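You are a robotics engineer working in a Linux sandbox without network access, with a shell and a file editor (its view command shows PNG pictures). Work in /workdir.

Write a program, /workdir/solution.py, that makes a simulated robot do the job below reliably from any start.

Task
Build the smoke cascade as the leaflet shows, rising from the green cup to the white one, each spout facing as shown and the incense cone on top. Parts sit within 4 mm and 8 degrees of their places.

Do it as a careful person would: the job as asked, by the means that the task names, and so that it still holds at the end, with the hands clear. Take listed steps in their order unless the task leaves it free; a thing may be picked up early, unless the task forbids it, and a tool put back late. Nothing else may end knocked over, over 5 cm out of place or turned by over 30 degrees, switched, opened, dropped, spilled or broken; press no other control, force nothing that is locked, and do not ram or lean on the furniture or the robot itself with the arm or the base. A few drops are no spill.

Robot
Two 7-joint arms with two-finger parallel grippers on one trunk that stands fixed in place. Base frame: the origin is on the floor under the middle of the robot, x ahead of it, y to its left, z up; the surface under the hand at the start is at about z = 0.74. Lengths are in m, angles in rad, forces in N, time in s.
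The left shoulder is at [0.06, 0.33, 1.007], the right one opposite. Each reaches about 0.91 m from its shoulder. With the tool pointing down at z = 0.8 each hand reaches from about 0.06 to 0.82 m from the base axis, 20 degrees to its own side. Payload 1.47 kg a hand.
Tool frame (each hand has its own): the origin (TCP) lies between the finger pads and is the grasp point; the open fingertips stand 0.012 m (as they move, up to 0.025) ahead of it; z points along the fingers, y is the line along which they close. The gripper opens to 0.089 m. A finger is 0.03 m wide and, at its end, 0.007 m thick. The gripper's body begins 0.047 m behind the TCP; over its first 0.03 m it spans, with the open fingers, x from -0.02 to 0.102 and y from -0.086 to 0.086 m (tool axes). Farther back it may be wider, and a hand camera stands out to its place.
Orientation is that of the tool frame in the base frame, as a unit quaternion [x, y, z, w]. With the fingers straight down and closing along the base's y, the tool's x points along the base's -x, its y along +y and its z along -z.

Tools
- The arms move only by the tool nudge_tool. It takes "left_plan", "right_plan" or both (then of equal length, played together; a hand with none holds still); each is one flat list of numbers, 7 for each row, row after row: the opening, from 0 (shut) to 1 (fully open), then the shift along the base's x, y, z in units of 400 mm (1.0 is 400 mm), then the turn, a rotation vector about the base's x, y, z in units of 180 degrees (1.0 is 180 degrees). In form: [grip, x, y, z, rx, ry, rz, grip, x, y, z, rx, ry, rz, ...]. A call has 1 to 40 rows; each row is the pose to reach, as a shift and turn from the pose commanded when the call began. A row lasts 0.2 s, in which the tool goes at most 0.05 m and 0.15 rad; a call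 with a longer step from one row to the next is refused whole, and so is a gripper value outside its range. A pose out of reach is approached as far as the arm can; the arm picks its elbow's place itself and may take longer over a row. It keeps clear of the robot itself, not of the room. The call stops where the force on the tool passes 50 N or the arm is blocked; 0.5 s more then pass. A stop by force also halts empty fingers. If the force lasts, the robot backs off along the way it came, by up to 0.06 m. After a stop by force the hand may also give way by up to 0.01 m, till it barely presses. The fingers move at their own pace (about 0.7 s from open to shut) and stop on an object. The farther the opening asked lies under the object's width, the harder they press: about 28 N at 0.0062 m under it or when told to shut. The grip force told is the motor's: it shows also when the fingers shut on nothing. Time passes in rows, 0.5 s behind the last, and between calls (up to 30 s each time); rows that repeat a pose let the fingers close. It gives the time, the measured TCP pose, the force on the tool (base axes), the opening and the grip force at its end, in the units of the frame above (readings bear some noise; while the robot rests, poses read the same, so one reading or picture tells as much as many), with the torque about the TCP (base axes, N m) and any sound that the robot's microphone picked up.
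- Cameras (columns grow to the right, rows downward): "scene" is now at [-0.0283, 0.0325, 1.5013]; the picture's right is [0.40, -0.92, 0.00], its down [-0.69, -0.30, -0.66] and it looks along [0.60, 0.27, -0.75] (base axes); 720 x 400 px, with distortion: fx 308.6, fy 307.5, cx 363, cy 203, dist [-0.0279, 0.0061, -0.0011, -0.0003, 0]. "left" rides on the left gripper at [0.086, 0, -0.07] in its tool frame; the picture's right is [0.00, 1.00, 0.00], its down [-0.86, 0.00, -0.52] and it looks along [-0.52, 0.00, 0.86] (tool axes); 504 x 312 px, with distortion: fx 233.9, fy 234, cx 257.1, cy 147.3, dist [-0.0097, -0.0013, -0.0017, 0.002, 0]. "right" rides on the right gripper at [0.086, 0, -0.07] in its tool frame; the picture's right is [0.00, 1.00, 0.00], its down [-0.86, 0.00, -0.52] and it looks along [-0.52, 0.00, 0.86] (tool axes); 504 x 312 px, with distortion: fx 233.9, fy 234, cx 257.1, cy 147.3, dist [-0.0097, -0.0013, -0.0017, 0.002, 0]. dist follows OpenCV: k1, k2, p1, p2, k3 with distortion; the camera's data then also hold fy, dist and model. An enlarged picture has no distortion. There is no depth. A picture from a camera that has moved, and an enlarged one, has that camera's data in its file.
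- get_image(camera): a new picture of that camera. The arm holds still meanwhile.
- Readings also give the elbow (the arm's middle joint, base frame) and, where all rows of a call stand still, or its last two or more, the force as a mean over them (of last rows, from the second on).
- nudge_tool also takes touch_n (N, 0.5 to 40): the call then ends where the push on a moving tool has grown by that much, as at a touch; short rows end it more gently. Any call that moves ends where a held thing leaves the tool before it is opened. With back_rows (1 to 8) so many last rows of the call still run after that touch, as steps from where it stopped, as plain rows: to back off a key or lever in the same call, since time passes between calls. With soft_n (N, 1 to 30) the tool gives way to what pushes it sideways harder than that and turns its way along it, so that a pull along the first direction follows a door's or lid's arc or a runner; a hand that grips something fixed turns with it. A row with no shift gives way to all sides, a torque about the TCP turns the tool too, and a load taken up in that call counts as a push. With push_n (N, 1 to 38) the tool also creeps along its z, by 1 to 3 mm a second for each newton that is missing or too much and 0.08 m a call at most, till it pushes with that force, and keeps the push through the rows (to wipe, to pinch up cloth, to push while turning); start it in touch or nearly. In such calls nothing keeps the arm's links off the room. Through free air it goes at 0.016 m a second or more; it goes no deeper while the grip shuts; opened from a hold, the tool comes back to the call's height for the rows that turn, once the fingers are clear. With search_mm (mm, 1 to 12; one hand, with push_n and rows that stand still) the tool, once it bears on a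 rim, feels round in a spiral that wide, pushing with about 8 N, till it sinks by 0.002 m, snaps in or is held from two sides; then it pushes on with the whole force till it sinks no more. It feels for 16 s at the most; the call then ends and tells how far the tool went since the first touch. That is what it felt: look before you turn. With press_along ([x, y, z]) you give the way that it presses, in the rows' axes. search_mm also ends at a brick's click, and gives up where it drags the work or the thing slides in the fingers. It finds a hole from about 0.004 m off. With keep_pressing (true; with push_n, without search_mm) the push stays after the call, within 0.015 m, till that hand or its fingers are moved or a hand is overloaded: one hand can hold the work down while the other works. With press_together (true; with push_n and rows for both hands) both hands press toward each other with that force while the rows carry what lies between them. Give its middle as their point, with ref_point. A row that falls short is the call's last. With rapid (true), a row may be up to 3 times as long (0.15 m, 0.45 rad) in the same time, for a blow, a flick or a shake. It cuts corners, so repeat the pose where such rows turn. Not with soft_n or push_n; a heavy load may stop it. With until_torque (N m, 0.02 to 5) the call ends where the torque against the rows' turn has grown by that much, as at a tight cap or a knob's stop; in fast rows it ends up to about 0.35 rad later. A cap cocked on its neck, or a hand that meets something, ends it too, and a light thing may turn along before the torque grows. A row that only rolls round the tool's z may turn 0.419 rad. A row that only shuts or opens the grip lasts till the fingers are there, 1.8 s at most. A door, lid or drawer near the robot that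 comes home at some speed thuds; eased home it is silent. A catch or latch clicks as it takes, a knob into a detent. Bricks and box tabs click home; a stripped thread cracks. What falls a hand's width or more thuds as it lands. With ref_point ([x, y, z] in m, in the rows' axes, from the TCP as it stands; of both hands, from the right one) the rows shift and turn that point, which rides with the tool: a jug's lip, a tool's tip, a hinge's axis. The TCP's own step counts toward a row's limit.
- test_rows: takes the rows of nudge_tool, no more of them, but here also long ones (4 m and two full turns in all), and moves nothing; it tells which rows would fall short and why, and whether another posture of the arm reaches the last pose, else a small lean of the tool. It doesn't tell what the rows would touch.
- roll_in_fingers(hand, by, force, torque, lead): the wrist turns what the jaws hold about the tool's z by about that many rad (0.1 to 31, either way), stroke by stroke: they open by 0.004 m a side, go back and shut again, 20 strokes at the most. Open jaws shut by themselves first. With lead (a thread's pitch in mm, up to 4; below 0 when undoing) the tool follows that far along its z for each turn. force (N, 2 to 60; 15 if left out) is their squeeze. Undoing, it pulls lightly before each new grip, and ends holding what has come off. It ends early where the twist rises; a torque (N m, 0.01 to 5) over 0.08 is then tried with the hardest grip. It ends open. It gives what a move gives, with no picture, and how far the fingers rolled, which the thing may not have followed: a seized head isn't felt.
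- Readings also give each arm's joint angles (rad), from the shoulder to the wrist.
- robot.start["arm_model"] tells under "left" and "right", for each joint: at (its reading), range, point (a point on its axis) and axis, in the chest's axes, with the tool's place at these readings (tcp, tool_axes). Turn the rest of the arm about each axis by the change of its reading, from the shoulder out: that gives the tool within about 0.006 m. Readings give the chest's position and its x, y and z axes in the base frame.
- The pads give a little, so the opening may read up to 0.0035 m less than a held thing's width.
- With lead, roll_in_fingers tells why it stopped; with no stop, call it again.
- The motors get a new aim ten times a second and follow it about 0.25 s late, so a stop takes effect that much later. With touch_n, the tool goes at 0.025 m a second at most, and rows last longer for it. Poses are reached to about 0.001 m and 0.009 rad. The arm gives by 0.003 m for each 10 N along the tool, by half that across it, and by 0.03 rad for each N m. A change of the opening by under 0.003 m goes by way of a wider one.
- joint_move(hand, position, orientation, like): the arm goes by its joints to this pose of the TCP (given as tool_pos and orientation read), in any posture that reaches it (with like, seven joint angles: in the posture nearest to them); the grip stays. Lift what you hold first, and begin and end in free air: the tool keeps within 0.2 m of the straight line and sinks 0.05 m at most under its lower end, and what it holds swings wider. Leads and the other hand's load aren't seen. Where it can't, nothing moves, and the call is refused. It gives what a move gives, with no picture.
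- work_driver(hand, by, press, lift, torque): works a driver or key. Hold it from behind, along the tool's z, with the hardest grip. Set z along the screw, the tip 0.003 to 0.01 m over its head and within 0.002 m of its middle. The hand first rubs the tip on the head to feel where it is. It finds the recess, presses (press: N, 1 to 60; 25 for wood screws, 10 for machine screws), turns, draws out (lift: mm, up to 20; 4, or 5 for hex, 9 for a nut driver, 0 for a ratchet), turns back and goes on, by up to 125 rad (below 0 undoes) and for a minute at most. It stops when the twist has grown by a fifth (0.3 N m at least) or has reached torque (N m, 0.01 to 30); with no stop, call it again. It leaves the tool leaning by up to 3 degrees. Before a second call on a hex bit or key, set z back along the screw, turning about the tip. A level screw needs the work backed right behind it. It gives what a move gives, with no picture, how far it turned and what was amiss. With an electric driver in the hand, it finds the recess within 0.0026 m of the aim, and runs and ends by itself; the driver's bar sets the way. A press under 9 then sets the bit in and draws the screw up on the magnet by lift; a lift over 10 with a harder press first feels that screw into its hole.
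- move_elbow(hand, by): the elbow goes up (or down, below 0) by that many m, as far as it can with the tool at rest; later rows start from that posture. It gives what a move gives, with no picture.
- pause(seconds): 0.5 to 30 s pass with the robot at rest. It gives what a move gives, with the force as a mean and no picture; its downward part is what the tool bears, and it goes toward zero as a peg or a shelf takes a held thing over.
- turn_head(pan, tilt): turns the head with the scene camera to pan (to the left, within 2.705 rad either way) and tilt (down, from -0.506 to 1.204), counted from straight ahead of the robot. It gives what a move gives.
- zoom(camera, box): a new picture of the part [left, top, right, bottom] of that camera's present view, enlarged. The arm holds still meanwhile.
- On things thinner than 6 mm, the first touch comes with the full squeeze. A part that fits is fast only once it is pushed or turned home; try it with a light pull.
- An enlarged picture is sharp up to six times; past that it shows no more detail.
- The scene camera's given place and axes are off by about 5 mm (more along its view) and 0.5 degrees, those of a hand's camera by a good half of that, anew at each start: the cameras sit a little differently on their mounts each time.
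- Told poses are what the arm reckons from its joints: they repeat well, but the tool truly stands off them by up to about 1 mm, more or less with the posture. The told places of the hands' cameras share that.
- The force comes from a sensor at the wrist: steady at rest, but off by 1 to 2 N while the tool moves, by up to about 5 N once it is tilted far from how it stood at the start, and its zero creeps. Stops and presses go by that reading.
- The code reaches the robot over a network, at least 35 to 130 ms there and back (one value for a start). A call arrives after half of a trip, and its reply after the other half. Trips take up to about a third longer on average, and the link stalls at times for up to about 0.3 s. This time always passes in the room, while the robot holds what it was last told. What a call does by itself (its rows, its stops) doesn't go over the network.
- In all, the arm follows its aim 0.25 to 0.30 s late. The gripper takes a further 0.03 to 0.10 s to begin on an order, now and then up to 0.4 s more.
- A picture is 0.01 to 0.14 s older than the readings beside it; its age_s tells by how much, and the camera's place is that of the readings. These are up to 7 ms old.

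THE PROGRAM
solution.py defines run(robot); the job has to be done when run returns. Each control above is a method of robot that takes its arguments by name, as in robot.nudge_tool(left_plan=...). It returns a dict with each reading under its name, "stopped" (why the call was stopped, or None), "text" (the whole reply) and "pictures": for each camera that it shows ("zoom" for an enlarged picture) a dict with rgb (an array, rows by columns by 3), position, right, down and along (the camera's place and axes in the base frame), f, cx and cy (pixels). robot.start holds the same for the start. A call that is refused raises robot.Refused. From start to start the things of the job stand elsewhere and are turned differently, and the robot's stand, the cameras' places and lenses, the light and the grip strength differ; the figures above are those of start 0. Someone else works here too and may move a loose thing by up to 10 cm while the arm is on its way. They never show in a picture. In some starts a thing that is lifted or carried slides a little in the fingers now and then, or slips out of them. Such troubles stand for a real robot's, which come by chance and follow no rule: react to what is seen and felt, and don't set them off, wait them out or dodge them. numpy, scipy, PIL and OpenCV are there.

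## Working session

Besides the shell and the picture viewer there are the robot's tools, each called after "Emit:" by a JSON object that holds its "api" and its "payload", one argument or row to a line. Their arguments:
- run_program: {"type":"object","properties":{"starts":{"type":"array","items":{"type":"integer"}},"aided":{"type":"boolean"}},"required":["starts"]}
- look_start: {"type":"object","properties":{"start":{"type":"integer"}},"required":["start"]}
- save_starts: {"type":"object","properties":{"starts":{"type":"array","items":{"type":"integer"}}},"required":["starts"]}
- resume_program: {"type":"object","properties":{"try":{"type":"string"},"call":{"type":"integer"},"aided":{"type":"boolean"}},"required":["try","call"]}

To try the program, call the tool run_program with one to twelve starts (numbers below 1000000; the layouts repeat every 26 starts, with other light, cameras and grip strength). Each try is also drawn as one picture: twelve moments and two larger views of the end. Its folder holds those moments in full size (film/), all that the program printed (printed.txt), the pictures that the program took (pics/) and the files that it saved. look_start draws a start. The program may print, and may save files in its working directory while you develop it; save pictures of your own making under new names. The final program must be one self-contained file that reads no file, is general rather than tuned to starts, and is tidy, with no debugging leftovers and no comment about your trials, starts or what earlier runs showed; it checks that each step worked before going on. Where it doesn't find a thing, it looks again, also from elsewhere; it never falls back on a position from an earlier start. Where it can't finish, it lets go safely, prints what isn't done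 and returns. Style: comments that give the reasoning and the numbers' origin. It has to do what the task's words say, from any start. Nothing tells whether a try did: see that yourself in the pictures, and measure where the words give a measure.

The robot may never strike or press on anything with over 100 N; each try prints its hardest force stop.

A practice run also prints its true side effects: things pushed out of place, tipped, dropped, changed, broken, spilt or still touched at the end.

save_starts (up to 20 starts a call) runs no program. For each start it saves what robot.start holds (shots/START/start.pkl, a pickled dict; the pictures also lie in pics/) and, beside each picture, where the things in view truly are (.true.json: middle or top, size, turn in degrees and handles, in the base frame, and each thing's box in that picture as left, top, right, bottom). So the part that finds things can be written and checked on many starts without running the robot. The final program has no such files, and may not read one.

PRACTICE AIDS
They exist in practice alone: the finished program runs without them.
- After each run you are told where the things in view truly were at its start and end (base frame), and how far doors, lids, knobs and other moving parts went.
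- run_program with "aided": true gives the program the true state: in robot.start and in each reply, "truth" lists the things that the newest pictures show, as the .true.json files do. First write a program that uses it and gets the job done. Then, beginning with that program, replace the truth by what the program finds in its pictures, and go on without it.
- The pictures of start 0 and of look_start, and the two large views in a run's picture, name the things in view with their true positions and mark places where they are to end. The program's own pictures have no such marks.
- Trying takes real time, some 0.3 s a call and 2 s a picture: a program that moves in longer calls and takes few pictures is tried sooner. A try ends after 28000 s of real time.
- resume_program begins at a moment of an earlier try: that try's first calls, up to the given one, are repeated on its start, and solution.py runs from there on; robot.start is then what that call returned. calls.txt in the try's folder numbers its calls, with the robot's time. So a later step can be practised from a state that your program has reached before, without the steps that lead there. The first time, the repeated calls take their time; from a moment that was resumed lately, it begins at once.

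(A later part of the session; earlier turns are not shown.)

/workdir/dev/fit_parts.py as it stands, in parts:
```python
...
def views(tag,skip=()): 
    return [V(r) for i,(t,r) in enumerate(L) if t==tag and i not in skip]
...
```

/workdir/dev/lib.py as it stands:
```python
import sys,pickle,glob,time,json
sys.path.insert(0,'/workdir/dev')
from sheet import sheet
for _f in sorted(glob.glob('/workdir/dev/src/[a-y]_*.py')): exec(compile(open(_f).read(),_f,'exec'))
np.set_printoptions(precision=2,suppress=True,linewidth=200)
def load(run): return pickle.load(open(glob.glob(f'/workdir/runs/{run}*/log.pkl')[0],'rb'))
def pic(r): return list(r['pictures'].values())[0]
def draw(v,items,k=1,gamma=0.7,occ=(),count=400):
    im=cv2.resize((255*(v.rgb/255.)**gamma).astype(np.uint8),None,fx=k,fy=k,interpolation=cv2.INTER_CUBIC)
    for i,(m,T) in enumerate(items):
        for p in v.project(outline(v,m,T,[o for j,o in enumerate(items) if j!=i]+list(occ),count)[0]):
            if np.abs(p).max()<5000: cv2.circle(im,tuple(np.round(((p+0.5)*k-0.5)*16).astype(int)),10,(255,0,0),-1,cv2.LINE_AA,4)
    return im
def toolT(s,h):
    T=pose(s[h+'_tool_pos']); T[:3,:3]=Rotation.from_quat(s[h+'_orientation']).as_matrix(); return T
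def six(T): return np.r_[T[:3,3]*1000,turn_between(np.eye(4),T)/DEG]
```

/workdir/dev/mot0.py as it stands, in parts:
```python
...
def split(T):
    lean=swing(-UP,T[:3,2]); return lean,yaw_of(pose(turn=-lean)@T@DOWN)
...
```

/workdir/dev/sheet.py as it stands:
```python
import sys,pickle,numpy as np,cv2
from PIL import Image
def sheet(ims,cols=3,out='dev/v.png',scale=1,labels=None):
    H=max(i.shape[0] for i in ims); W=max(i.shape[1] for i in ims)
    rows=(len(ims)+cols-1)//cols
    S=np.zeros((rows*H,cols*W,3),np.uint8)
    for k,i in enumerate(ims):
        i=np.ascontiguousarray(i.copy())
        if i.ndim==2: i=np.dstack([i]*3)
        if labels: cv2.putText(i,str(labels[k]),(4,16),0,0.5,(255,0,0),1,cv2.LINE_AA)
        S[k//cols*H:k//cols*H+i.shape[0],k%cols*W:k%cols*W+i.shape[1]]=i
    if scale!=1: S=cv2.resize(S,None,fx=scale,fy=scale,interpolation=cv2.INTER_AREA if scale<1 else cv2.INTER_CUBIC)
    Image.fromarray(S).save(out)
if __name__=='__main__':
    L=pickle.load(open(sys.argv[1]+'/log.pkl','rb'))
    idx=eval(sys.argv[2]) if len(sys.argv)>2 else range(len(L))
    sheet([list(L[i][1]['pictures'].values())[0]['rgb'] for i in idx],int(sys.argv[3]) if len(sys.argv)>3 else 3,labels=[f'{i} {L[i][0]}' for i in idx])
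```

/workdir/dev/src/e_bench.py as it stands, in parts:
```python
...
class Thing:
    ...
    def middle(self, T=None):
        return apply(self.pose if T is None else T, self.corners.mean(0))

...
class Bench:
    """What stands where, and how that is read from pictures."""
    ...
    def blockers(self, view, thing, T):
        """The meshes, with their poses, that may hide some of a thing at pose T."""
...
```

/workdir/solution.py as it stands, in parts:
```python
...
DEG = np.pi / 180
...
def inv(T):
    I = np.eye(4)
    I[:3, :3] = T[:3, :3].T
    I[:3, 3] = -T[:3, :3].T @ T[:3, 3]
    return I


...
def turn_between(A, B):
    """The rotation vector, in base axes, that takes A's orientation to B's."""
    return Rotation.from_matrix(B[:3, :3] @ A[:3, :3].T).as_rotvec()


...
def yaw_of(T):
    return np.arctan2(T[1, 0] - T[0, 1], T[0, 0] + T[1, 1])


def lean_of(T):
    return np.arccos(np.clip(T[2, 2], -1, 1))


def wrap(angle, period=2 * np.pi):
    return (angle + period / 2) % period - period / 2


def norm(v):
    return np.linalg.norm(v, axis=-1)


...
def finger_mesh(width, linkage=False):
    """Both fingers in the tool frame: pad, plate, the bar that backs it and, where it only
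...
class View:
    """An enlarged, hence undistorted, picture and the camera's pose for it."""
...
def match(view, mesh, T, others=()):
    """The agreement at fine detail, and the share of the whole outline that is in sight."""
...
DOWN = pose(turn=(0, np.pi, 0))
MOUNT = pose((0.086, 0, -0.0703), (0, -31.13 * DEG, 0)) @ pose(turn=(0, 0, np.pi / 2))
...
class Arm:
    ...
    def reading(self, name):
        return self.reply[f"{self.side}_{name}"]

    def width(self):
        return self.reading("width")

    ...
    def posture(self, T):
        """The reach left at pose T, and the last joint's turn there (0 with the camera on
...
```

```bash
            scores = search(view, thing.mesh, [shifted(T, middle) for T in poses], cells[tile] - middle,
                            thing.step, count=100)
            best[tile], which[tile] = scores.max(0), scores.argmax(0)
        while len(best) and best.max() > 0.25:
            k = best.argmax()
            yield shifted(poses[which[k]], cells[k])
            best[norm(cells - cells[k]) < 0.5 * thing.radius] = 0

    def find(self, views, thing, centre, reach):
        """Searches the table in these pictures for a thing, by its edges and its colour."""
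        found = []
        for view in views:
            for T in itertools.islice(self.candidates(view, thing, centre, reach), 15):
                others = self.blockers(view, thing, T)
                if (abs(tint(view, thing, T, others) - thing.tint) < (0.7, 0.17, 0.25)).all() \
                        and in_sight(view.eye, thing.middle(T)[None], others)[0]:
                    T, score, share = self.settle(view, thing, T, 1.5 * thing.step, thing.period / len(thing.yaws))
                    found.append((score * min(share / 0.7, 1), T, view))
                    if found[-1][0] > 0.6:
                        break
        score, T, view = max(found, key=lambda f: f[0], default=(0, None, None))
        if score > 0.4:
            faced = self.faced(view, thing, T)
            self.set(thing, T if faced is None else faced, ROUGH)
        return score > 0.4

    def sort_stems(self, view):
        """Tells from a picture of the holder which stem stands in which of its holes."""
        holes = [self.holder.pose @ pose((x * MM, 0, STEM_FOOT * MM)) for x in SLOTS]
        scores = np.zeros((4, 4))
        for (i, stem), (j, hole) in itertools.product(enumerate(self.stems), enumerate(holes)):
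            points, normals = outline(view, stem.mesh, hole, count=400)
            end = points[:, 2] > stem.top(hole)[2] - 6 * MM
            scores[i, j] = agreement(view, points[end], normals[end], level_grid(3 * MM, MM),
                                     0.5 * MM * view.scale(hole[:3, 3])).max()
        order = max(itertools.permutations(range(4)), key=lambda order: scores[range(4), order].sum())
        for stem, j in zip(self.stems, order):
            stem.pose, stem.doubt, stem.on = holes[j], self.holder.doubt, self.holder
        return scores[range(4), order].min() > GOOD
EOF
sed -i 's/view.fingers/view.hand/; s/self.fingers = \[\]       # (mesh, pose) of the robot.s own parts in the picture/self.hand = []          # (mesh, pose) of the fingers and of what they hold/' c_vision.py d_arm.py
python3 - <<'EOF'
s=open('e_bench.py').read()
s=s.replace('''
class Thing:''','''
GOOD = 0.3          # a match above this is the thing itself: true ones reach 0.5, chance 0.2
ROUGH = 0.02        # the doubt after a search: the scene camera's half degree, and its mount


class Thing:''',1)
open('e_bench.py','w').write(s)
s=open('d_arm.py').read()
s=s.replace('''        view.hand = [(finger_mesh(self.width(), linkage=True), self.aim)]
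''','''        view.hand = [(finger_mesh(self.width(), linkage=True), self.aim)]
        if self.load:
            view.hand.append((self.load.mesh, self.aim @ self.grip))
''')
s=s.replace('''    def line(self, A, B''','''    def reaches(self, T):
        """The last joint stops at 3.05 rad; the rest of that is for the elbow's own drift."""
        reach, roll = self.posture(T)
        return reach > 0.01 and abs(roll) < 2.7

    def room(self, T, cloud):
        """The gap of the hand and its load to the things at pose T, and to the table."""
        gaps = [gap(T, hull(*sorted([self.width(), max(self.opening, self.width())])), cloud)]
        if self.load:
            gaps.append(gap(T @ self.grip, (self.load.corners[:1], self.load.corners[-1:]), cloud))
        return np.min(gaps, 0)

    def line(self, A, B''')
s=s.replace("hull(*sorted([self.width(), max(self.opening, self.width())]))","hull(self.width(), self.width())")
open('d_arm.py','w').write(s)
EOF
cat > f_job.py <<'EOF'


# ---------------------------------------------------------------- the job

CLEAR = 0.015       # the gap kept on the way
HOVER = 0.045       # the height over a grasp from which the part is looked at
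PLAY = 0.005        # each finger's distance from a part on the way down to it
LET_GO = 0.003      # and on leaving it
SQUEEZE = 0.005     # asked under a part's width: about 20 N, and empty fingers read plainly less


def blocked(eye, point, cloud):
    """Whether the cloud comes within 4 mm of the line of sight, short of its last 10 mm."""
    way, to = unit(eye - point), cloud[:, :3] - point
    along = to @ way
    return bool(((along > 0.01) & ((to * to).sum(1) - along ** 2 < 0.004 ** 2)).any())


def ball(centre, radius):
    return centre + np.vstack([np.eye(3), -np.eye(3)]) * radius


class Builder:
    def __init__(self, robot):
        self.robot, self.bench = robot, Bench()
        self.arms = [Arm(robot, side) for side in ("left", "right")]
        self.arm = None             # the arm at work; the other one rests
        self.gaze = robot.start["head pan, tilt"][0]
        self.spots = []             # places that are known to be on the table

    # ------------------------------------------------------------ getting about

    def route(self, arm, B):
        """Two points by way of which the arm and its load get to pose B, clear of all."""
        cloud = self.bench.cloud()

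        def free(P, Q, gap_, height):
            return all(arm.posture(T)[0] > 0.005 and (arm.room(T, cloud) > (gap_, height)).all()
                       for T in arm.line(P, Q, 0.012, 0.12)[::-1])

        def exits(E):
            """Open places next to an end. Nothing overhangs, so straight up is always free."""
            inward = unit((arm.shoulder - E[:3, 3]) * [1, 1, 0])
            sides = [0 * UP, 0.06 * inward, 0.14 * inward, 0.07 * np.cross(UP, inward), -0.07 * np.cross(UP, inward)]
            gap_, height = np.minimum(arm.room(E, cloud) - MM, (CLEAR, 0.04))
            for up, side in itertools.product((0, 0.025, 0.05, 0.08, 0.12, 0.17, 0.23), sides):
                T = shifted(E, UP * up + side)
                if (arm.posture(T)[0] > 0.005 and (arm.room(T, cloud) > (CLEAR, 0.04)).all()
                        and (not side.any() or free(E, T, gap_, height))):
                    yield T, up + 1.5 * norm(side)

        if norm((B - arm.aim)[:3, 3]) < 0.03 and free(arm.aim, B, 3 * MM, 3 * MM):
            return []
        pairs = itertools.product(exits(arm.aim), exits(B))
        for (P, _), (Q, _) in sorted(pairs, key=lambda pair: pair[0][1] + pair[1][1]):
            if free(P, Q, CLEAR, 0.04):
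                return [P, Q]
        raise Trouble(f"no free way for the {arm.side} arm")

    def travel(self, arm, T):
        if self.arm not in (None, arm):
            self.park()
        self.arm = arm
        for stop in self.route(arm, T) + [T]:
            if norm((stop - arm.aim)[:3, 3]) > 0.5 * MM or norm(turn_between(stop, arm.aim)) > 0.3 * DEG:
                arm.move(stop)

    def park(self):
        if self.arm:
            self.travel(self.arm, self.arm.rest)
            self.arm = None

    # ------------------------------------------------------------ looking

    def scene_views(self, centre, patches):
        """Pictures from the head of patches of table (ahead, left, half depth, half width)."""
        self.park()
        bearing = np.arctan2(centre[1], centre[0])
        # The head is 0.76 m above the table.
        self.robot.turn_head(pan=float(bearing), tilt=float(np.arctan2(0.76, norm(centre[:2]))))
        T = camera_pose(self.robot.get_image(camera="scene")["pictures"]["scene"])
        for x, y, dx, dy in patches:
            points = apply(upright(*centre[:2], TABLE, bearing), grid((x - dx, x + dx), (y - dy, y + dy), (0, 0.04)))
            box = box_round(self.robot.start["pictures"]["scene"], T, points)
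            picture = self.robot.zoom(camera="scene", box=[float(b) for b in box])["pictures"]["zoom"]
            yield View(picture, camera_pose(picture))

    def hand_views(self, point, radius, ignore=()):
        """Pictures of what lies within radius of a point, each from another side."""
        options, taken = [], []
        holding = self.arm and self.arm.load
        for arm, turn, tilt, far in itertools.product(
                [self.arm] if holding else self.arms, np.arange(16) * np.pi / 8, (0, 0.3, -0.3), (0, 0.08, 0.16)):
            T = tool_at((0, 0, 0), turn, tilt)
            # The point is put above the picture's middle, since the fingers show below it.
            T = shifted(T, point - apply(T @ MOUNT, np.array([0, -0.15, 1]) * (0.17 + radius + far)))
            if arm.reaches(T) and arm.posture(T)[0] > 0.025:
                effort = norm((T - arm.aim)[:3, 3]) + 0.1 * abs(arm.posture(T)[1] - arm.posture(arm.aim)[1])
                options.append((effort + 0.3 * (arm is not self.arm) + 0.5 * abs(tilt) + 4 * far, arm, T))
        for _, arm, T in sorted(options, key=lambda option: option[0]):
            eye = apply(T, MOUNT[:3, 3])
            if (all(unit(eye - point) @ other < 0.85 for other in taken)
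                    and (arm.room(T, self.bench.cloud()) > (CLEAR + 0.005, 0.06)).all()
                    and not blocked(eye, point, self.bench.cloud(ignore))):
                taken.append(unit(eye - point))
                self.travel(arm, T)
                yield arm.look(ball(point, radius))

    def inspect(self, thing):
        """A close look at a thing, from a second side if need be; its neighbours profit too."""
        bench = self.bench
        # Of the leaflet, only the foot comes near the hands, and it needs a corner to be placed.
        point = apply(thing.pose, (0.03, 0, 0.05)) if thing is bench.leaflet else thing.middle()
        radius = min(thing.radius + 0.025 + thing.doubt, 0.23)
        for view in itertools.islice(self.hand_views(point, radius, bench.family(thing)), 2):
            if bench.track(view, thing):
                for other in bench.known([thing]):
                    if other.doubt > 5 * MM and not other.on and view.shows(apply(other.pose, other.corners)).all():
                        bench.track(view, other)
                return view
        return None

    def search_for(self, thing):
        """Looks round the place where a thing last was, then over the whole table."""
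        bench = self.bench
        last = thing.last if thing.pose is None else thing.middle()
        last = np.r_[(bench.basin.middle() if last is None else last)[:2], TABLE]
        if len(bench.family(thing)) == 1:
            thing.pose, thing.last, thing.on = None, last, None
        # Things are moved by 0.1 m at most; the first look covers that.
        near = 0.12 + thing.radius / 2
        for view in itertools.islice(self.hand_views(last, near, bench.family(thing)), 2):
            if bench.find([view], thing, last, 0.16) and self.inspect(thing):
                return
        if not (self.arm and self.arm.load):
            centre = bench.basin.middle()
            if bench.find(list(self.scene_views(centre, TILES)), thing, centre, 0.6) and self.inspect(thing):
                return
        around = apply(upright(*bench.basin.middle()[:2], TABLE, np.arctan2(*bench.basin.middle()[1::-1])),
                       grid((-0.14, 0.08), (-0.4, -0.2, 0, 0.2, 0.4), [0]))
        for spot in sorted(around, key=lambda spot: norm(spot - last)):
            for view in itertools.islice(self.hand_views(spot, 0.14), 1):
                if bench.find([view], thing, spot, 0.2) and self.inspect(thing):
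                    return
        raise Trouble(f"the {thing.name} is not to be seen")

    def relocate(self, thing):
        """For a thing that isn't where it was thought to be. Its carrier may have been moved."""
        base = thing
        while base.on:
            base = base.on
        if base is not thing:
            self.relocate(base)
        if thing.pose is None or not self.inspect(thing):
            self.search_for(thing)

    def survey(self):
        bench = self.bench
        for arm in self.arms:
            calibrated = arm.calibrate()
            arm.move(shifted(arm.aim, UP * max(0, arm.rest[2, 3] - arm.aim[2, 3])))
            arm.move(arm.rest)
            if not (calibrated or arm.calibrate()):
                print(f"The {arm.side} camera's mount could not be measured; its given place is used.")
        for pan in self.gaze + np.array([0, 0.6, -0.6]):
            centre = np.array([0.6 * np.cos(pan), 0.6 * np.sin(pan), TABLE])
            wide, = self.scene_views(centre, [(0.1, 0, 0.35, 0.45)])
            if bench.find([wide], bench.basin, centre, 0.4):
                break
        else:
            raise Trouble("the basin is not to be seen")
        centre = bench.basin.middle()
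        wide, *tiles = self.scene_views(centre, [(0.15, 0, 0.35, 0.4)] + TILES)
        bench.find([wide], bench.leaflet, centre, 0.5)
        if bench.find(tiles, bench.holder, centre, 0.55):
            bench.sort_stems(max(tiles, key=lambda view: view.shows(apply(bench.holder.pose, bench.holder.corners) + UP * 0.05).sum()))
        for part in bench.parts:
            if part not in bench.stems:
                bench.find(tiles, part, centre, 0.6)
        self.spots = [t.middle() for t in bench.known([bench.leaflet])]
        for thing in (bench.basin, bench.leaflet, bench.holder):
            if thing.pose is None or thing.doubt > 5 * MM:
                self.relocate(thing)

    # ------------------------------------------------------------ choosing a hold

    def rate(self, arm, part, T, cloud, play, rise, watched):
        """The cost of having the tool at T round the part; infinite where that can't be."""
        reach, roll = arm.posture(T)
        if not (arm.reaches(T) and arm.reaches(shifted(T, UP * rise))):
            return np.inf
        room, height = gap(T, hull(part.width, part.width + 2 * play), cloud)
        if min(room, height - MM) < 0:
            return np.inf
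        hidden = blocked(apply(T, MOUNT[:3, 3]) + UP * rise, watched, cloud)
        return (3 * max(0, 1 - reach / 0.05) + 6 * max(0, abs(roll) - 2.1) ** 2
                + 5 * max(0, 1 - room / (3 * MM)) + 4 * hidden)

    def best_spin(self, arm, part, place, hold, cloud, at_goal):
        """Of the part's equivalent poses at a place, the best for this hold: (cost, pose)."""
        play, rise = (LET_GO, part.entry + 0.02) if at_goal else (PLAY, HOVER)
        watched = apply(place, UP * (part.entry + 2 * MM)) if at_goal else part.top(place)
        rated = [(self.rate(arm, part, place @ spin @ hold, cloud, play, rise, watched)
                  + 0.1 * abs(arm.posture(place @ spin @ hold)[1] - arm.posture(arm.aim)[1]), place @ spin)
                 for spin in part.spins()]
        return min(rated, key=lambda r: r[0])

    def plan_move(self, part, source, target, to_goal):
        """The best (cost, arm, pose at the source, hold) that takes a part from source to target."""
        cloud, best = self.bench.cloud([part]), (np.inf, None, None, None)
        clouds = [cloud[norm((cloud[:, :3] - T[:3, 3])[:, :2]) < 0.25] for T in (source, target)]
        for (cost, hold), arm in itertools.product(part.holds, self.arms):
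            cost += 0.5 * (arm is not self.arm)
            if cost < best[0]:
                there, start = self.best_spin(arm, part, source, hold, clouds[0], False)
                if cost + there < best[0]:
                    cost += there + self.best_spin(arm, part, target, hold, clouds[1], to_goal)[0]
                    best = min(best, (cost, arm, start, hold), key=lambda plan: plan[0])
        return best

    def free_spots(self, part):
        """Open places on the table. It is convex, so all between two known spots is on it."""
        cloud = self.bench.cloud([part])[::5, :2]
        spots = {tuple(np.round((a + (b - a) * t)[:2] / 0.04) * 0.04)
                 for a in self.spots for b in self.spots for t in (0, 0.25, 0.5)}
        spots = [s for s in map(np.array, spots) if norm(cloud - s).min() > part.radius + 0.025]
        return sorted(spots, key=lambda s: max(norm(s - arm.shoulder[:2]) for arm in self.arms))

    def plan(self, part):
        """(arm, pose at the source, hold, stopover); the stopover is None where one hold
        serves all the way, else a pose on the table from which the next one does."""
        cost, *direct = self.plan_move(part, part.pose, part.goal(), True)
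        best = (cost, *direct, None)
        if cost > 8:
            for spot, yaw in itertools.product(self.free_spots(part)[:4], part.yaws):
                stopover = upright(*spot, TABLE, yaw)
                second = 4 + self.plan_move(part, stopover, part.goal(), True)[0]
                if second < best[0]:
                    first, *way = self.plan_move(part, part.pose, stopover, False)
                    best = min(best, (first + second, *way, stopover), key=lambda plan: plan[0])
        if best[0] == np.inf:
            raise Trouble(f"no hold on the {part.name} is free and in reach")
        return best[1:]

    # ------------------------------------------------------------ handling

    def pick(self, part):
        """Takes a part up; returns the stopover where it has to be put down again, if any."""
        bench = self.bench
        if part.pose is None or part.doubt > 5 * MM:
            self.relocate(part)
        for _ in range(4):
            arm, start, hold, stopover = self.plan(part)
            if abs(arm.opening - part.width - 2 * PLAY) > MM:
                arm.open_to(part.width + 2 * PLAY)
            self.travel(arm, shifted(start @ hold, UP * HOVER))
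            part.pose = start
            if not bench.track(arm.look(ball(part.top() - UP * 0.012, 0.045)), part):
                self.relocate(part)
            elif norm(part.top() - part.top(start)) < 6 * MM:
                break
        else:
            raise Trouble(f"the {part.name} is not where it was a moment before")
        lean = swing(part.pose[:3, 2], start[:3, 2])
        grasp = turned(part.pose, lean, part.top()) @ hold
        arm.move(shifted(grasp, UP * 0.025))
        if arm.lower(0.025, 4) > 1.5 * MM:
            raise Trouble(f"the hand met something on its way down to the {part.name}")
        arm.open_to(part.width - SQUEEZE)
        if abs(arm.width() - part.width) > 2.5 * MM:
            width = arm.width()
            arm.open_to(part.width + 2 * PLAY)
            raise Trouble(f"the fingers shut to {width / MM:.1f} mm on the {part.name}")
        rise = 0.016 + 0.012 if part.on else 0.02
        arm.load, arm.grip = part, inv(hold)
        part.last, part.pose, part.on = part.middle(), None, None
        arm.move(shifted(arm.aim, UP * rise), 0.008)
        return stopover

    def check_grip(self, arm, view):
        """Measures how the part lies between the pads. They leave it free to slide in their
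        own plane and to turn about the closing line."""
        part, fingers = arm.load, view.hand[:1]
        if arm.width() < part.width - 3 * MM:
            raise Trouble(f"the {part.name} has left the fingers")
        T = expected = arm.aim @ arm.grip
        frame = arm.aim @ pose((0, 0, fingertip(part.width) - 5 * MM))
        for reach, turn, step in ((0.012, 0.2, 1.5 * MM), (0.003, 0.04, 0.6 * MM)):
            steps = np.arange(-reach, reach + step / 2, step)
            poses = [turned(T, frame[:3, 1] * a, frame[:3, 3]) for a in np.linspace(-turn, turn, 2 * int(turn * part.height / step / 2 + 1) + 1)]
            T = best_of(view, part.mesh, poses, grid(steps, [0], steps) @ frame[:3, :3].T, step, fingers)
        slack = np.array([2 * MM, 0.3 * MM, 2 * MM, 0.3 * DEG, 2 * DEG, (part.period > 0) * 1 * DEG])
        fits = [fit([(view, part.mesh, fingers)], start, frame, slack, start) for start in (expected, T)]
        scores = [match(view, part.mesh, T, fingers)[0] for T in fits]
        T = fits[int(scores[1] > scores[0] + 0.04)]
        if max(scores) < GOOD:
            raise Trouble(f"the {part.name} is not to be seen between the fingers")
        arm.grip = inv(arm.aim) @ T
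        view.hand[1] = (part.mesh, T)

    def approach(self, arm, place, at_goal):
        """Brings the load over a place, a little aside where it would hide what it is to
        enter; returns the turn about the part's axis that was chosen."""
        part, cloud = arm.load, self.bench.cloud()
        cost, T = self.best_spin(arm, part, place, inv(arm.grip), cloud, at_goal)
        if cost == np.inf:
            raise Trouble(f"the {part.name} can't be put in place as it is held")
        tool, entry = T @ inv(arm.grip), part.entry * at_goal
        mouth = apply(place, circle(5, entry / MM, 4) * MM)
        back = unit(tool[:3, 0] * [-1, -1, 0])
        options = []
        for up, aside in itertools.product((0.012, 0.02, 0.03, 0.045, 0.06), (0, 0.012, 0.025, 0.04)):
            over = shifted(tool, UP * (entry + up) + back * aside)
            if arm.reaches(over) and arm.room(over, cloud)[0] > (4 * MM if aside else -1):
                seen = in_sight(apply(over, MOUNT[:3, 3]), mouth, [(part.mesh, over @ arm.grip)])
                options.append((up + aside + 0.03 * (~seen).sum() * at_goal, over))
        self.travel(arm, min(options, key=lambda option: option[0])[1])
        return inv(place) @ T

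    def insert(self, arm):
        """Fits the load to its support and lets go. It is home when it meets resistance at the
        right height; after any other end the hand backs off and looks again."""
        part, bench = arm.load, self.bench
        misses = 0
        for _ in range(9):
            spin = self.approach(arm, part.goal(), True)
            mouth = apply(part.goal(), UP * part.entry)
            before = arm.aim @ arm.grip
            view = arm.look(np.vstack([ball(mouth, 0.032), apply(before, part.corners * 1.2)]))
            self.check_grip(arm, view)
            if not bench.track(view, part.support):
                self.relocate(part.support)
                continue
            if norm(apply(part.goal(), UP * part.entry) - mouth) > 5 * MM or norm(turn_between(before, arm.aim @ arm.grip)) > 0.06:
                continue
            # A picture is least sure along its line of sight, so further tries feel along that.
            sideways = unit(arm.aim[:3, 0] * [1, 1, 0]) * (0, 0, 1.3, -1.3, 2.4, -2.4)[misses] * MM
            home = shifted(part.goal() @ spin @ inv(arm.grip), sideways)
            arm.move(shifted(home, UP * (part.entry + 0.008)), 0.015)
            arm.move(shifted(home, UP * (part.entry + 0.004)), 0.015)
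            beyond = 0.005
            left = arm.lower(part.entry + 0.004 + beyond, part.push)
            if 1.5 * MM < left - beyond < part.entry - 2.5 * MM:        # in, but it drags
                left = arm.lower(left, 2 * part.push)
            if abs(left - beyond) < 2.5 * MM and arm.width() > part.width - 3 * MM:
                self.release(arm, part.goal(), part.support)
                return
            arm.move(shifted(arm.aim, UP * (part.entry + 0.012 + beyond - left)), 0.008)
            misses += 1
            if misses > 5:
                break
        raise Trouble(f"the {part.name} does not go home")

    def set_down(self, arm, place):
        """Stands the load on the table."""
        part = arm.load
        spin = self.approach(arm, place, False)
        self.check_grip(arm, arm.look(apply(arm.aim @ arm.grip, part.corners * 1.3)))
        arm.move(shifted(place @ spin @ inv(arm.grip), UP * 0.008))
        arm.lower(0.014, 3)
        self.release(arm, place, None)

    def release(self, arm, T, support):
        part, arm.load = arm.load, None
        part.pose, part.on, part.doubt = T, support, MM
        arm.open_to(part.width + 2 * LET_GO)
        arm.move(shifted(arm.aim, UP * HOVER), 0.012)

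    def in_place(self, part, view):
        """Whether the picture shows the part where it belongs, with some of the 4 mm and
        8 degrees that are allowed to spare."""
        if not self.bench.track(view, part):
            return False
        off = inv(part.goal()) @ part.pose
        return norm(off[:3, 3]) < 3 * MM and (not part.period or abs(wrap(yaw_of(off), part.period)) < 6 * DEG)

    def fit_part(self, part):
        for _ in range(3):
            if not (self.arm and self.arm.load):
                stopover = self.pick(part)
                if stopover is not None:
                    self.set_down(self.arm, stopover)
                    continue
            self.insert(self.arm)
            if self.in_place(part, self.arm.look(ball(part.top() - UP * 0.012, 0.045))):
                return
            raise Trouble(f"the {part.name} is not seen in its place")

    def recover(self):
        """After a step that failed: notes a lost load and gets the hand up and out."""
        arm = self.arm
        if arm is None:
            return
        if arm.load and arm.width() < arm.load.width - 3 * MM:
            arm.load.last, arm.load = arm.load.middle(arm.aim @ arm.grip), None
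        if arm.room(arm.aim, self.bench.cloud()).min() < CLEAR and arm.posture(shifted(arm.aim, UP * 0.03))[0] > 0:
            arm.move(shifted(arm.aim, UP * 0.03), 0.012)

    def build(self):
        self.survey()
        for part in self.bench.parts:
            for attempt in range(4):
                try:
                    self.fit_part(part)
                    break
                except Trouble as trouble:
                    print(f"Trying again: {trouble}.")
                    self.recover()
            else:
                raise Trouble(f"the {part.name} could not be fitted")
        self.park()


TILES = [(x, y, 0.16, 0.28) for x in (-0.13, 0.15) for y in (-0.25, 0.25)]


def run(robot):
    builder = Builder(robot)
    try:
        builder.build()
    except Trouble as trouble:
        print(f"Not finished: {trouble}.")
EOF
cd ..; cat > t3.py <<'EOF'
# planner on the true layouts
from t2 import *
def layout(n):
    th=truths([(0,0,{'truth':json.load(open(f))['things']}) for f in glob.glob(f'../shots/{n}/pics/*.true.json')])
    for d in glob.glob('../runs/*_start*'):
        if int(d.split('start')[-1])%26==n and int(d.split('/')[-1][:3])==12: th={**truths(pickle.load(open(d+'/log.pkl','rb'))),**th}
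    return th
if __name__=='__main__':
  for n in eval(sys.argv[1]):
    th=layout(n); b=Builder(type('R',(),{'start':pickle.load(open(f'../shots/{n}/start.pkl','rb'))})); B=b.bench
    for a in b.arms: a.aim=a.rest
    if 'stem holder' not in th and 'short stem' in th and 'long stem' in th: T=th['short stem'].copy(); T[:3,3]=(T[:3,3]+th['long stem'][:3,3])/2-[0,0,0.008]; th['stem holder']=T
    for t in B.things:
        if t.name in th: t.pose,t.doubt=th[t.name],(0.5*MM if t is not B.leaflet else 2*MM)
    b.spots=[t.middle() for t in B.known([B.leaflet])]; out=[]; t0=time.time()
    for p in B.parts:
        if p.pose is None: out.append('?')
        else:
            c=b.plan_move(p,p.pose,p.goal(),True)[0]
            try:
                arm,start,hold,stop=b.plan(p); b.arm=arm; out.append(f"{arm.side[0]}{c:.0f}t{lean_of(hold@DOWN)/DEG:.0f}"+('S' if stop is not None else ''))
            except Trouble: out.append('FAIL')
        p.pose,p.on,p.doubt=p.goal(),p.support,0.5*MM
    print(n,'L' if B.leaflet.pose is not None else '-',' '.join(f'{o:9}' for o in out),round(time.time()-t0))
EOF
time python3 t3.py "range(26)"
```

```text
0 L l1t0      r1t0      l1t0      l0t0      l1t0      l0t0      l0t0      l0t0      r5t16     l1t0      1
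1 - l1t0      r1t0      l1t0      l1t0      l1t0      l0t0      l0t0      l2t16     l0t0      r1t0      0
2 - l1t0      r1t0      l2t8      l1t8      l2t16     r2t8      l4t24     r2t16     r4t16     r5t8      8
3 L l1t0      r1t0      l1t0      l0t0      l1t0      l0t0      l0t0      l0t0      l0t0      r2t8      1
4 - l1t0      r1t0      l1t0      l0t0      l1t8      l1t8      l1t0      l1t0      r5t16     r5t16     5
5 - l2t8      r1t0      l2t0      l0t0      l3t0      r1t0      l1t0      l0t0      l0t0      r1t0      1
6 L l1t0      l0t0      l1t0      l0t0      l1t0      l0t0      l0t0      l0t0      r5t16     l1t0      1
7 - l1t0      r1t0      l1t0      l0t0      l1t0      r1t8      l1t0      l0t0      l0t0      r3t8      2
8 L l1t0      r1t0      l4t24     l0t0      l1t0      l0t0      l3t33     l0t0      r1t0      r0t0      1
9 - l1t0      r1t0      l1t0      l0t0      l1t8      l1t8      l0t0      l1t0      l2t8      r7t24     3
10 L l1t0      l0t0      l1t0      l0t0      l1t0      r1t0      l1t0      l0t0      l0t0      l0t0      0
11 - l2t8      r3t0      l2t8      l1t8      l2t16     r3t16     l4t33     l2t16     r7t24     l4t8      8
12 - l1t0      r1t0      l1t0      l0t0      l1t0      r1t0      l1t0      l0t0      l0t0      r3t8      2
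13 - l1t0      r1t0      l1t0      r1t0      l2t8      r1t8      l1t0      l0t0      l0t0      l7t16     2
14 - l1t0      r1t0      l1t0      l0t0      l1t0      l0t0      l0t0      l0t0      r4t8      r3t8      2
15 - l1t0      r2t8      l1t0      l0t0      l2t8      l2t24     l3t8      l2t16     l2t8      r10t16S   9
16 - l1t0      l0t0      l1t0      l1t8      l1t0      l0t0      l0t0      l0t0      l0t0      l0t0      0
17 - l1t0      r3t0      l1t0      l0t0      l1t0      r3t16     l1t0      l0t0      l6t16     r8t24     5
18 - l5t33     r1t0      l4t24     l1t0      l3t24     l0t0      l3t33     l0t0      r1t0      r0t0      1
19 L l1t0      l0t0      l2t0      l1t8      l1t0      l1t8      l1t0      l2t16     l0t0      l3t8      1
20 L l2t0      r1t0      l1t0      l0t0      l2t8      r1t0      l2t8      l1t0      r1t0      r0t0      1
21 - l1t0      l0t0      l1t0      l2t16     l1t0      l0t0      l0t0      l2t16     l0t0      l2t8      1
22 - l2t8      r1t0      l4t0      l0t0      l2t8      r1t0      l2t0      l0t0      r1t0      r0t0      1
23 - l1t8      r2t16     l1t0      l0t0      l2t16     rinft0S   l3t8      l2t8      l5t16     l2t8      7
24 L l2t0      r2t0      l1t0      r1t0      l3t8      l0t0      l1t0      l0t0      r4t8      r0t0      2
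25 - l1t0      r1t0      l1t0      l0t0      l1t0      r2t8      l1t0      l0t0      l0t0      l0t0      0
real	1m10.145s
user	1m10.010s
sys	0m0.185s
```

```bash
cd /workdir/dev; cat > z_dev.py <<'EOF'


# ================================================================ development only
import pickle,time,traceback
np.set_printoptions(precision=1,suppress=True,linewidth=220)
_D={'txt':[],'calls':[],'vis':[],'truth':[],'t':0,'b':None}
def _log(*a): _D['txt'].append(f"{_D['t']:6.1f} #{len(_D['calls'])} "+' '.join(str(x) for x in a))
def _six(T): return np.r_[T[:3,3]*1000,turn_between(np.eye(4),T)/DEG]
_print=print
def print(*a): _log('PRINT',*a); _print(f"[{_D['t']:.0f}s]",*a)
class _Rec:
    def __init__(s,robot): s.robot=robot; s.start=robot.start; s.Refused=robot.Refused
    def __getattr__(s,n):
        def f(**kw):
            r=getattr(s.robot,n)(**kw); _D['calls'].append((n,kw,{k:v for k,v in r.items() if k!='pictures'})); _D['t']=r.get('time',_D['t'])
            if 'truth' in r: _D['truth']=r['truth']
            for l in r['text'].split('\n'):
                if any(w in l for w in('sound','heard','thud','click','crack')): _log('TEXT',l)
            if r.get('stopped') and 'as much as was asked' not in r['stopped']: _log('STOP',r['stopped'])
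            return r
        return f
def _true(t,T):
    for x in _D['truth']:
        if x['name'].replace(' spouted','').replace('black ','').replace('brass cone ','')==t.name and norm(np.array(x['centre'])-t.middle(T))<0.15:
            if t.name=='leaflet': return ''
            return f"err {(t.middle(T)-x['centre'])*1000} {wrap(yaw_of(T)-x['yaw']*DEG,t.period or 1e-9)/DEG:.1f} truetilt {x['tilt']}"
    return ''
def _snap(kind,view,name,extra=None):
    B=_D['b'].bench; a=_D['b'].arm
    _D['vis'].append(dict(kind=kind,name=name,png=cv2.imencode('.png',view.rgb.astype(np.uint8))[1],T=view.T,f=view.f,c=view.centre,t=_D['t'],
        state={t.name:(t.pose,t.doubt,t.on and t.on.name) for t in B.things},hand=view.hand and dict(width=a.width(),aim=view.hand[0][1],load=a.load and a.load.name,grip=a.grip),truth=_D['truth'],extra=extra))
    return _D['vis'][-1]
def _wrap(cls,name):
    def deco(g):
        f=getattr(cls,name); setattr(cls,name,lambda *a,**k:g(f,*a,**k))
    return deco
@_wrap(Bench,'settle')
def _(f,*a): _D['settle']=f(*a); return _D['settle']
@_wrap(Bench,'track')
def _(f,s,view,t):
    d=_snap('track',view,t.name); P=t.pose; r=f(s,view,t); T,sc,sh=_D['settle']; d['out']=t.pose if r else T
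    _log(f"v{len(_D['vis'])-1} track {t.name} {r} m{sc:.2f} sh{sh:.2f} d{(t.top(d['out'])-t.top(P))[:2]*1000} {turn_between(P,d['out'])/DEG}",_true(t,d['out'])); return r
@_wrap(Bench,'find')
def _(f,s,views,t,c,reach):
    ds=[_snap('find',v,t.name,(c,reach)) for v in views] if views[0].hand or t.name in('basin','leaflet','stem holder') else []
    t0=time.time(); r=f(s,views,t,c,reach)
    for d in ds: d['out']=t.pose
    _log(f"v{len(_D['vis'])-1} find {t.name} {r} {time.time()-t0:.1f}s",_true(t,t.pose) if r else ''); return r
@_wrap(Builder,'check_grip')
def _(f,s,arm,view):
    d=_snap('grip',view,arm.load.name); G=arm.grip; d['out']=arm.aim@G; f(s,arm,view); d['out']=arm.aim@arm.grip; p=arm.load
    _log(f"v{len(_D['vis'])-1} grip {p.name} w{arm.width()*1000:.1f} m{match(view,p.mesh,d['out'],view.hand[:1])[0]:.2f} foot(tool){(arm.grip-G)[:3,3]*1000} {turn_between(G,arm.grip)/DEG}",_true(p,d['out']))
@_wrap(Builder,'plan')
def _(f,s,p):
    t0=time.time(); r=f(s,p); T=r[1]@r[2]
    _log(f"PLAN {p.name} {r[0].side} tilt{lean_of(r[2]@DOWN)/DEG:.0f} post{np.array(r[0].posture(T))*[1000,1]} stop {None if r[3] is None else r[3][:2,3]*1000} {time.time()-t0:.1f}s"); return r
@_wrap(Arm,'lower')
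def _(f,s,depth,force):
    r=f(s,depth,force); _log(f"lower {depth*1000:.1f} left {r*1000:.1f} F{s.reading('wrist_force')} {'touch' if s.reply['stopped'] else ''} J{np.array(s.reading('joint angles'))} roll {s.posture(s.aim)[1]:.1f}"); return r
@_wrap(Arm,'move')
def _(f,s,T,*a):
    try: f(s,T,*a)
    except Trouble: _log('MOVEFAIL',_six(T),_six(s.aim),s.reading('joint angles'),s.posture(T)); raise
    if norm(np.array(s.reading('wrist_force')))>4: _log('FORCE',s.reading('wrist_force'))
@_wrap(Arm,'calibrate')
def _(f,s): r=f(s); _log('calib',s.side,r,_six(inv(MOUNT)@s.mount)); return r
@_wrap(Builder,'__init__')
def _(f,s,robot): _D['b']=s; f(s,robot)
_run=run
def run(robot):
    t0=time.time()
    try: _run(_Rec(robot))
    except Exception: _log(traceback.format_exc()); _print(traceback.format_exc()[-600:])
    finally:
        _log('real',round(time.time()-t0)); open('dev.txt','w').write('\n'.join(_D['txt'])+'\n'); pickle.dump({k:_D[k] for k in('calls','vis')},open('log.pkl','wb'))
EOF
cat > mk.sh <<'EOF'
#!/bin/bash
cd /workdir/dev
if [ "$1" = final ]; then cat src/[a-y]_*.py > ../solution.py; else cat src/[a-y]_*.py z_dev.py > ../solution.py; fi
python3 -m py_compile ../solution.py && wc -l ../solution.py
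EOF
chmod +x mk.sh; ./mk.sh
cat > show.py <<'EOF'
# python3 show.py RUN i j k ... : overlays of logged vision calls
from lib import *
def restore(d,B=None):
    B=B or Bench(); N={t.name:t for t in B.things}
    for n,(P,doubt,on) in d['state'].items(): N[n].pose,N[n].doubt,N[n].on=P,doubt,on and N[on]
    v=View(dict(rgb=cv2.imdecode(d['png'],1),f=d['f'],cx=d['c'][0],cy=d['c'][1]),d['T']); h=d['hand']
    if h:
        v.hand=[(finger_mesh(h['width'],True),h['aim'])]
        if h['load']: v.hand.append((N[h['load']].mesh,h['aim']@h['grip']))
    return B,N,v
def overlay(d,B=None,k=1):
    B,N,v=restore(d,B); t=N[d['name']]; T=d.get('out')
    if T is None: return draw(v,[],k)
    return draw(v,[(t.mesh,T)],k,occ=v.hand[:1] if d['kind']=='grip' else B.blockers(v,t,T) if t.pose is not None else v.hand,count=250)
if __name__=='__main__':
    V=load(sys.argv[1])['vis']; idx=[j for a in sys.argv[2:] for j in (range(*map(int,a.split(':'))) if ':' in a else [int(a)])]; B=Bench()
    k=1.5 if len(idx)<=4 else 1
    ims=[overlay(V[i],B,k) for i in idx]; ims=[cv2.resize(i,(int(504*k),int(504*k*i.shape[0]/i.shape[1])),interpolation=cv2.INTER_AREA) if i.shape[1]>504*k+2 else i for i in ims]
    sheet(ims,2 if len(idx)<=4 else 3,'/workdir/dev/v.png',labels=[f"{i} {V[i]['kind']} {V[i]['name']}" for i in idx])
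EOF
```

```text
1375 ../solution.py
```

Emit:
{"api": "run_program", "payload": {
  "starts": [26],
  "aided": true
}}

```text
start 26: the program ran to its end; ended at 247 s after 156 calls; force stops 0; side effects: none; picture: runs/013_start26/film.png
truly, at the start (base frame, m): black basin middle [0.582, 0.11, 0.753], turned -92.0 degrees; shortest stem middle [0.599, 0.296, 0.773], turned -105.0 degrees; green spouted cup middle [0.565, -0.131, 0.756], turned 117.0 degrees; short stem middle [0.623, 0.385, 0.785], turned -105.0 degrees; yellow spouted cup middle [0.446, 0.295, 0.756], turned -80.0 degrees; long stem middle [0.587, 0.252, 0.797], turned -105.0 degrees; blue spouted cup middle [0.419, 0.118, 0.756], turned 107.0 degrees; longest stem middle [0.611, 0.341, 0.809], turned -105.0 degrees; white spouted cup middle [0.497, 0.437, 0.756], turned -11.0 degrees; brass cone collar middle [0.772, -0.237, 0.753], turned 175.0 degrees; incense cone middle [0.539, -0.019, 0.758], turned 172.0 degrees; stem holder middle [0.605, 0.319, 0.752], turned -105.0 degrees; leaflet middle [0.8, 0.086, 0.873], turned -86.0 degrees
truly, at the end (base frame, m): black basin middle [0.582, 0.109, 0.753], turned -92.0 degrees; shortest stem middle [0.562, 0.066, 0.773], turned -92.0 degrees; green spouted cup middle [0.624, 0.07, 0.772], turned -13.0 degrees; short stem middle [0.623, 0.385, 0.785], turned -105.0 degrees; yellow spouted cup middle [0.446, 0.295, 0.756], turned -80.0 degrees; long stem middle [0.587, 0.252, 0.797], turned -105.0 degrees; blue spouted cup middle [0.419, 0.118, 0.756], turned 107.0 degrees; longest stem middle [0.611, 0.341, 0.809], turned -105.0 degrees; white spouted cup middle [0.497, 0.437, 0.756], turned -11.0 degrees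; brass cone collar middle [0.772, -0.237, 0.753], turned 175.0 degrees; incense cone middle [0.539, -0.019, 0.758], turned 172.0 degrees; leaflet middle [0.8, 0.086, 0.873], turned -86.0 degrees; stem holder middle [0.605, 0.319, 0.752], turned -105.0 degrees
[124s] Trying again: the right arm: it fell short.
[194s] Trying again: the green cup is not to be seen.
[247s] Trying again: no hold on the green cup is free and in reach.
[247s] Trying again: no hold on the green cup is free and in reach.
[247s] Not finished: the green cup could not be fitted.
```

```bash
cd /workdir; cut -c1-200 $(ls -d runs/*_start26 | tail -1)/dev.txt | head -120
```

```text
   4.8 #6 calib left True [ 0.6  0.2 -0.1  0.   0.5  0. ]
  18.4 #14 calib right True [-0.6  1.1 -5.4  0.   0.  -0.2]
  27.9 #19 v0 find basin True 0.6s err [-3.8  1.9  1. ] -0.3 truetilt 0
  30.0 #26 v1 find leaflet True 0.5s 
  30.0 #26 v5 find stem holder True 1.6s 
  30.0 #26 v5 find green cup True 1.1s err [-4.   4.9  0.1] 1.3 truetilt 0
  30.0 #26 v5 find yellow cup True 0.7s err [0.6 0.2 0.1] -0.7 truetilt 0
  30.0 #26 v5 find blue cup True 0.7s err [-2.2 -0.3  0.1] -5.9 truetilt 0
  30.0 #26 v5 find white cup True 1.0s err [-0.3 -1.8  0.1] 0.5 truetilt 0
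  30.0 #26 v5 find collar True 0.5s err [-7.   4.1  0.6] 0.0 truetilt 0
  30.0 #26 v5 find incense cone True 0.5s err [-1.1  2.8  0.3] -0.0 truetilt 0
  41.6 #28 v6 track basin True m0.79 sh1.00 d[ 2.2 -1.7] [-0.  -0.   0.2] err [-1.5  0.2  1. ] -0.1 truetilt 0
  41.6 #28 v7 track incense cone True m0.90 sh1.00 d[-1.4 -3.6] [-0.  0.  0.] err [-2.5 -0.8  0.3] -0.0 truetilt 0
  46.8 #30 v8 track leaflet True m0.70 sh0.69 d[ 6.3 -5. ] [-0.  -0.   0.3] 
  46.8 #30 v9 track collar True m0.78 sh1.00 d[ 9.9 -5.9] [ 0.  0. -0.] err [ 2.9 -1.8  0.6] 0.0 truetilt 0
  49.7 #32 v10 track stem holder True m0.84 sh0.83 d[1.9 1.1] [ 0.  -0.   0.4] err [1.5 0.7 0. ] -0.0 truetilt 0
  49.7 #32 PLAN shortest stem left tilt0 post[181.2   1.8] stop None 0.0s
  53.6 #35 v11 track shortest stem True m0.75 sh0.54 d[-1.3 -0.1] [ 0.9 -0.3  0.2] err [0.4 1.8 0. ] 0.2 truetilt 0
  57.3 #37 lower 25.0 left -0.1 F[0.4, 0.0, 0.0]  J[ 0.3  0.5 -0.2  1.9  0.2  0.8 -1.9] roll 1.8
  64.6 #42 v12 grip shortest stem w11.9 m0.78 foot(tool)[-1.6 -0.2  0. ] [ 0.6 -1.3  0.2] err [0.  1.6 0.2] -0.4 truetilt 0
  64.6 #42 v13 track basin True m0.77 sh0.46 d[1.7 0.3] [0.  0.  0.1] err [0.1 0.5 1. ] -0.0 truetilt 0
  68.8 #45 lower 29.0 left 20.1 F[0.5, 0.3, 0.1] touch J[ 0.6  0.5 -0.1  1.8  0.1  0.8 -1.2] roll 1.1
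  70.9 #46 lower 20.1 left 4.5 F[-1.9, 1.9, 7.2]  J[ 0.6  0.5 -0.1  1.8  0.1  0.8 -1.2] roll 1.1
  74.2 #49 v14 track shortest stem True m0.71 sh0.75 d[-0.   1.3] [-1.7 -0.1  0.2] err [0.6 1.6 0. ] 0.2 truetilt 0
  77.3 #51 v15 track green cup True m0.82 sh1.00 d[ 6.2 -4.8] [ 0. -0. -1.] err [2.3 0.1 0.2] 0.4 truetilt 0
  77.3 #51 PLAN green cup right tilt0 post[179.    1.1] stop None 0.0s
  88.0 #54 v16 track green cup True m0.77 sh0.81 d[-4.2  0.6] [0.  0.  0.1] err [-1.9  0.7  0.2] 0.5 truetilt 0
  91.8 #56 lower 25.0 left 0.2 F[-0.1, -0.3, 0.4]  J[-0.2  0.6  0.7  1.9 -0.5  0.8  1.4] roll 1.1
  99.7 #62 v17 grip green cup w55.6 m0.72 foot(tool)[-0.3 -0.1 -0.2] [ 0.  -0.1  0.6] err [-1.1 -0.6  0. ] -0.3 truetilt 0
  99.7 #62 v18 track shortest stem True m0.51 sh0.65 d[-0.7 -2.5] [ 1.6 -0.2  8.1] err [ 0.1 -0.1  0. ] 8.3 truetilt 0
 104.1 #65 lower 21.0 left 14.7 F[0.0, -0.5, 0.8] touch J[ 0.1  0.9  0.8  1.4 -0.7  1.2  0.5] roll 0.2
 106.4 #68 v19 grip green cup w55.6 m0.69 foot(tool)[-2.3 -0.2  1.7] [ 0.1 -2.6 -0.2] err [-2.1 -1.1 -1. ] 0.7 truetilt 1
 106.4 #68 v20 track shortest stem True m0.48 sh0.64 d[-0.9  0.2] [-0.1  0.1  1.6] err [-0.8 -0.   0. ] 9.9 truetilt 0
 110.7 #71 lower 21.0 left 13.0 F[-0.1, -0.5, 0.8] touch J[ 0.1  0.9  0.8  1.4 -0.7  1.1  0.5] roll 0.1
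 112.5 #72 lower 13.0 left 11.8 F[-0.1, 0.2, -0.3] touch J[ 0.1  0.9  0.8  1.4 -0.7  1.1  0.5] roll 0.1
 115.1 #75 v21 grip green cup w55.3 m0.70 foot(tool)[-2.2  0.2 -0.1] [-0.2 -2.8 -0.6] err [-3.1 -1.2 -3.1] 0.5 truetilt 2
 115.1 #75 v22 track shortest stem True m0.49 sh0.66 d[-0.3 -0. ] [-0.2  0.1 -1.5] err [-1.1 -0.1  0. ] 8.4 truetilt 0
 119.3 #78 lower 21.0 left 13.1 F[0.2, 0.1, 0.4] touch J[ 0.1  0.8  0.8  1.5 -0.7  1.   0.6] roll 0.2
 121.0 #79 lower 13.1 left 6.4 F[1.9, 0.5, 7.5]  J[ 0.1  0.8  0.8  1.5 -0.7  1.   0.6] roll 0.2
 124.3 #81 MOVEFAIL [ 565.    68.5  873.4 -172.6  -44.2   -8.7] [ 562.5   67.2  867.1 -173.   -44.1   -8.2] [0.075, 0.787, 0.836, 1.478, -0.668, 1.072, 0.543] (np.float64(0.09629523264513473), np.floa
 124.3 #81 PRINT Trying again: the right arm: it fell short.
 124.3 #81 PLAN green cup right tilt0 post[82.8  0.2] stop None 0.0s
 126.6 #84 v23 track green cup False m-0.04 sh1.00 d[1.8 4.7] [-0.1 -0.   2.9] err [-66.8  -0.2  30.2] -157.7 truetilt 164
 128.4 #86 v24 track basin True m0.83 sh0.84 d[-2.5 -2.1] [-0.   0.  -0.1] err [-2.3 -0.6  1. ] -0.1 truetilt 0
 130.3 #88 v25 track green cup False m0.03 sh1.00 d[4.5 3.8] [-0.   0.1 -1.9] err [-66.7  -2.8  30.2] -162.6 truetilt 164
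 134.5 #90 v26 track green cup False m0.16 sh1.00 d[0.8 4.3] [-0.3  0.2  4.1] err [-70.4  -2.8  30.2] -156.6 truetilt 164
 141.9 #97 v26 find green cup True 1.2s err [-17.9  -0.6 -15.9] -171.3 truetilt 164
 148.1 #99 v27 track green cup False m0.37 sh1.00 d[12.  -1.6] [ 0.  0. 27.] err [ -5.5  -4.7 -15.9] -144.3 truetilt 164
 152.4 #101 v28 track green cup False m0.59 sh0.96 d[ 9.3 -0.1] [-0.  -0.  33.1] err [ -7.9  -3.7 -15.9] -138.1 truetilt 164
 154.6 #103 v29 find green cup False 0.4s 
 161.8 #105 v30 find green cup True 0.5s err [ -8.4   2.5 -15.8] 140.8 truetilt 164
 163.9 #107 v31 track green cup False m0.47 sh0.89 d[ 1.7 -2.6] [ 0.  -0.  -4.4] err [ -6.4   0.2 -15.8] 136.4 truetilt 164
 168.3 #109 v32 track green cup False m0.39 sh0.89 d[ 4.6 -1.5] [ 0.   0.  -1.4] err [ -3.7   1.  -15.8] 139.4 truetilt 164
 171.0 #111 v33 find green cup False 0.1s 
 173.4 #113 v34 find green cup False 0.3s 
 177.1 #115 v35 find green cup False 0.2s 
 183.5 #118 v36 find green cup False 0.1s 
 185.6 #120 v37 find green cup False 0.1s 
 191.9 #123 v38 find green cup False 0.2s 
 194.4 #125 v39 find green cup False 0.1s 
 194.4 #125 PRINT Trying again: the green cup is not to be seen.
 198.2 #127 v40 track green cup False m0.42 sh0.87 d[ 5.1 -1.8] [ 0.   0.  -3.5] err [ -3.1   0.9 -15.9] 137.3 truetilt 164
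 202.6 #129 v41 track green cup False m0.49 sh0.82 d[1.5 1.6] [-0.  -0.  -1.1] err [ -6.9   4.1 -15.8] 139.7 truetilt 164
 204.3 #131 v42 find green cup True 0.4s err [ -8.1  -4.1 -15.9] -135.0 truetilt 164
 206.3 #133 v43 track green cup False m0.47 sh0.96 d[0.  0.4] [-0.  -0.  -0.1] err [ -8.   -3.7 -15.9] -135.1 truetilt 164
 210.7 #135 v44 track green cup False m0.40 sh1.00 d[ 3.7 -1.2] [ 0.   0.  -9.6] err [ -4.8  -4.4 -15.9] -144.7 truetilt 164
 212.2 #137 v45 find green cup True 0.6s err [ -0.4   3.8 -15.9] 90.2 truetilt 164
 214.1 #139 v46 track green cup False m0.38 sh1.00 d[ 0.6 -2.2] [0.  0.  9.1] err [ -0.6   1.7 -15.9] 99.2 truetilt 164
 218.5 #141 v47 track green cup False m0.50 sh1.00 d[-1.8 -2.8] [-0.  -0.   3.2] err [ -2.5   1.  -15.9] 93.4 truetilt 164
 225.8 #148 v47 find green cup True 1.7s err [-17.8  -0.7 -15.8] -172.9 truetilt 164
 232.5 #150 v48 track green cup False m0.39 sh1.00 d[ 7. -3.] [ 0.  -0.  -9.3] err [-10.7  -2.8 -15.8] 177.8 truetilt 164
 236.9 #152 v49 track green cup False m0.58 sh0.96 d[9.2 0.4] [-0.  -0.  34.7] err [ -8.   -3.5 -15.9] -138.2 truetilt 164
 244.8 #154 v50 find green cup True 0.5s err [ -7.5   2.2 -15.8] 141.7 truetilt 164
 246.9 #156 v51 track green cup True m0.45 sh0.92 d[0.4 1.1] [ 0.  -0.   0.6] err [ -7.1   3.2 -15.8] 142.4 truetilt 164
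 246.9 #156 PRINT Trying again: no hold on the green cup is free and in reach.
 246.9 #156 PRINT Trying again: no hold on the green cup is free and in reach.
 246.9 #156 PRINT Not finished: the green cup could not be fitted.
 246.9 #156 real 203
```

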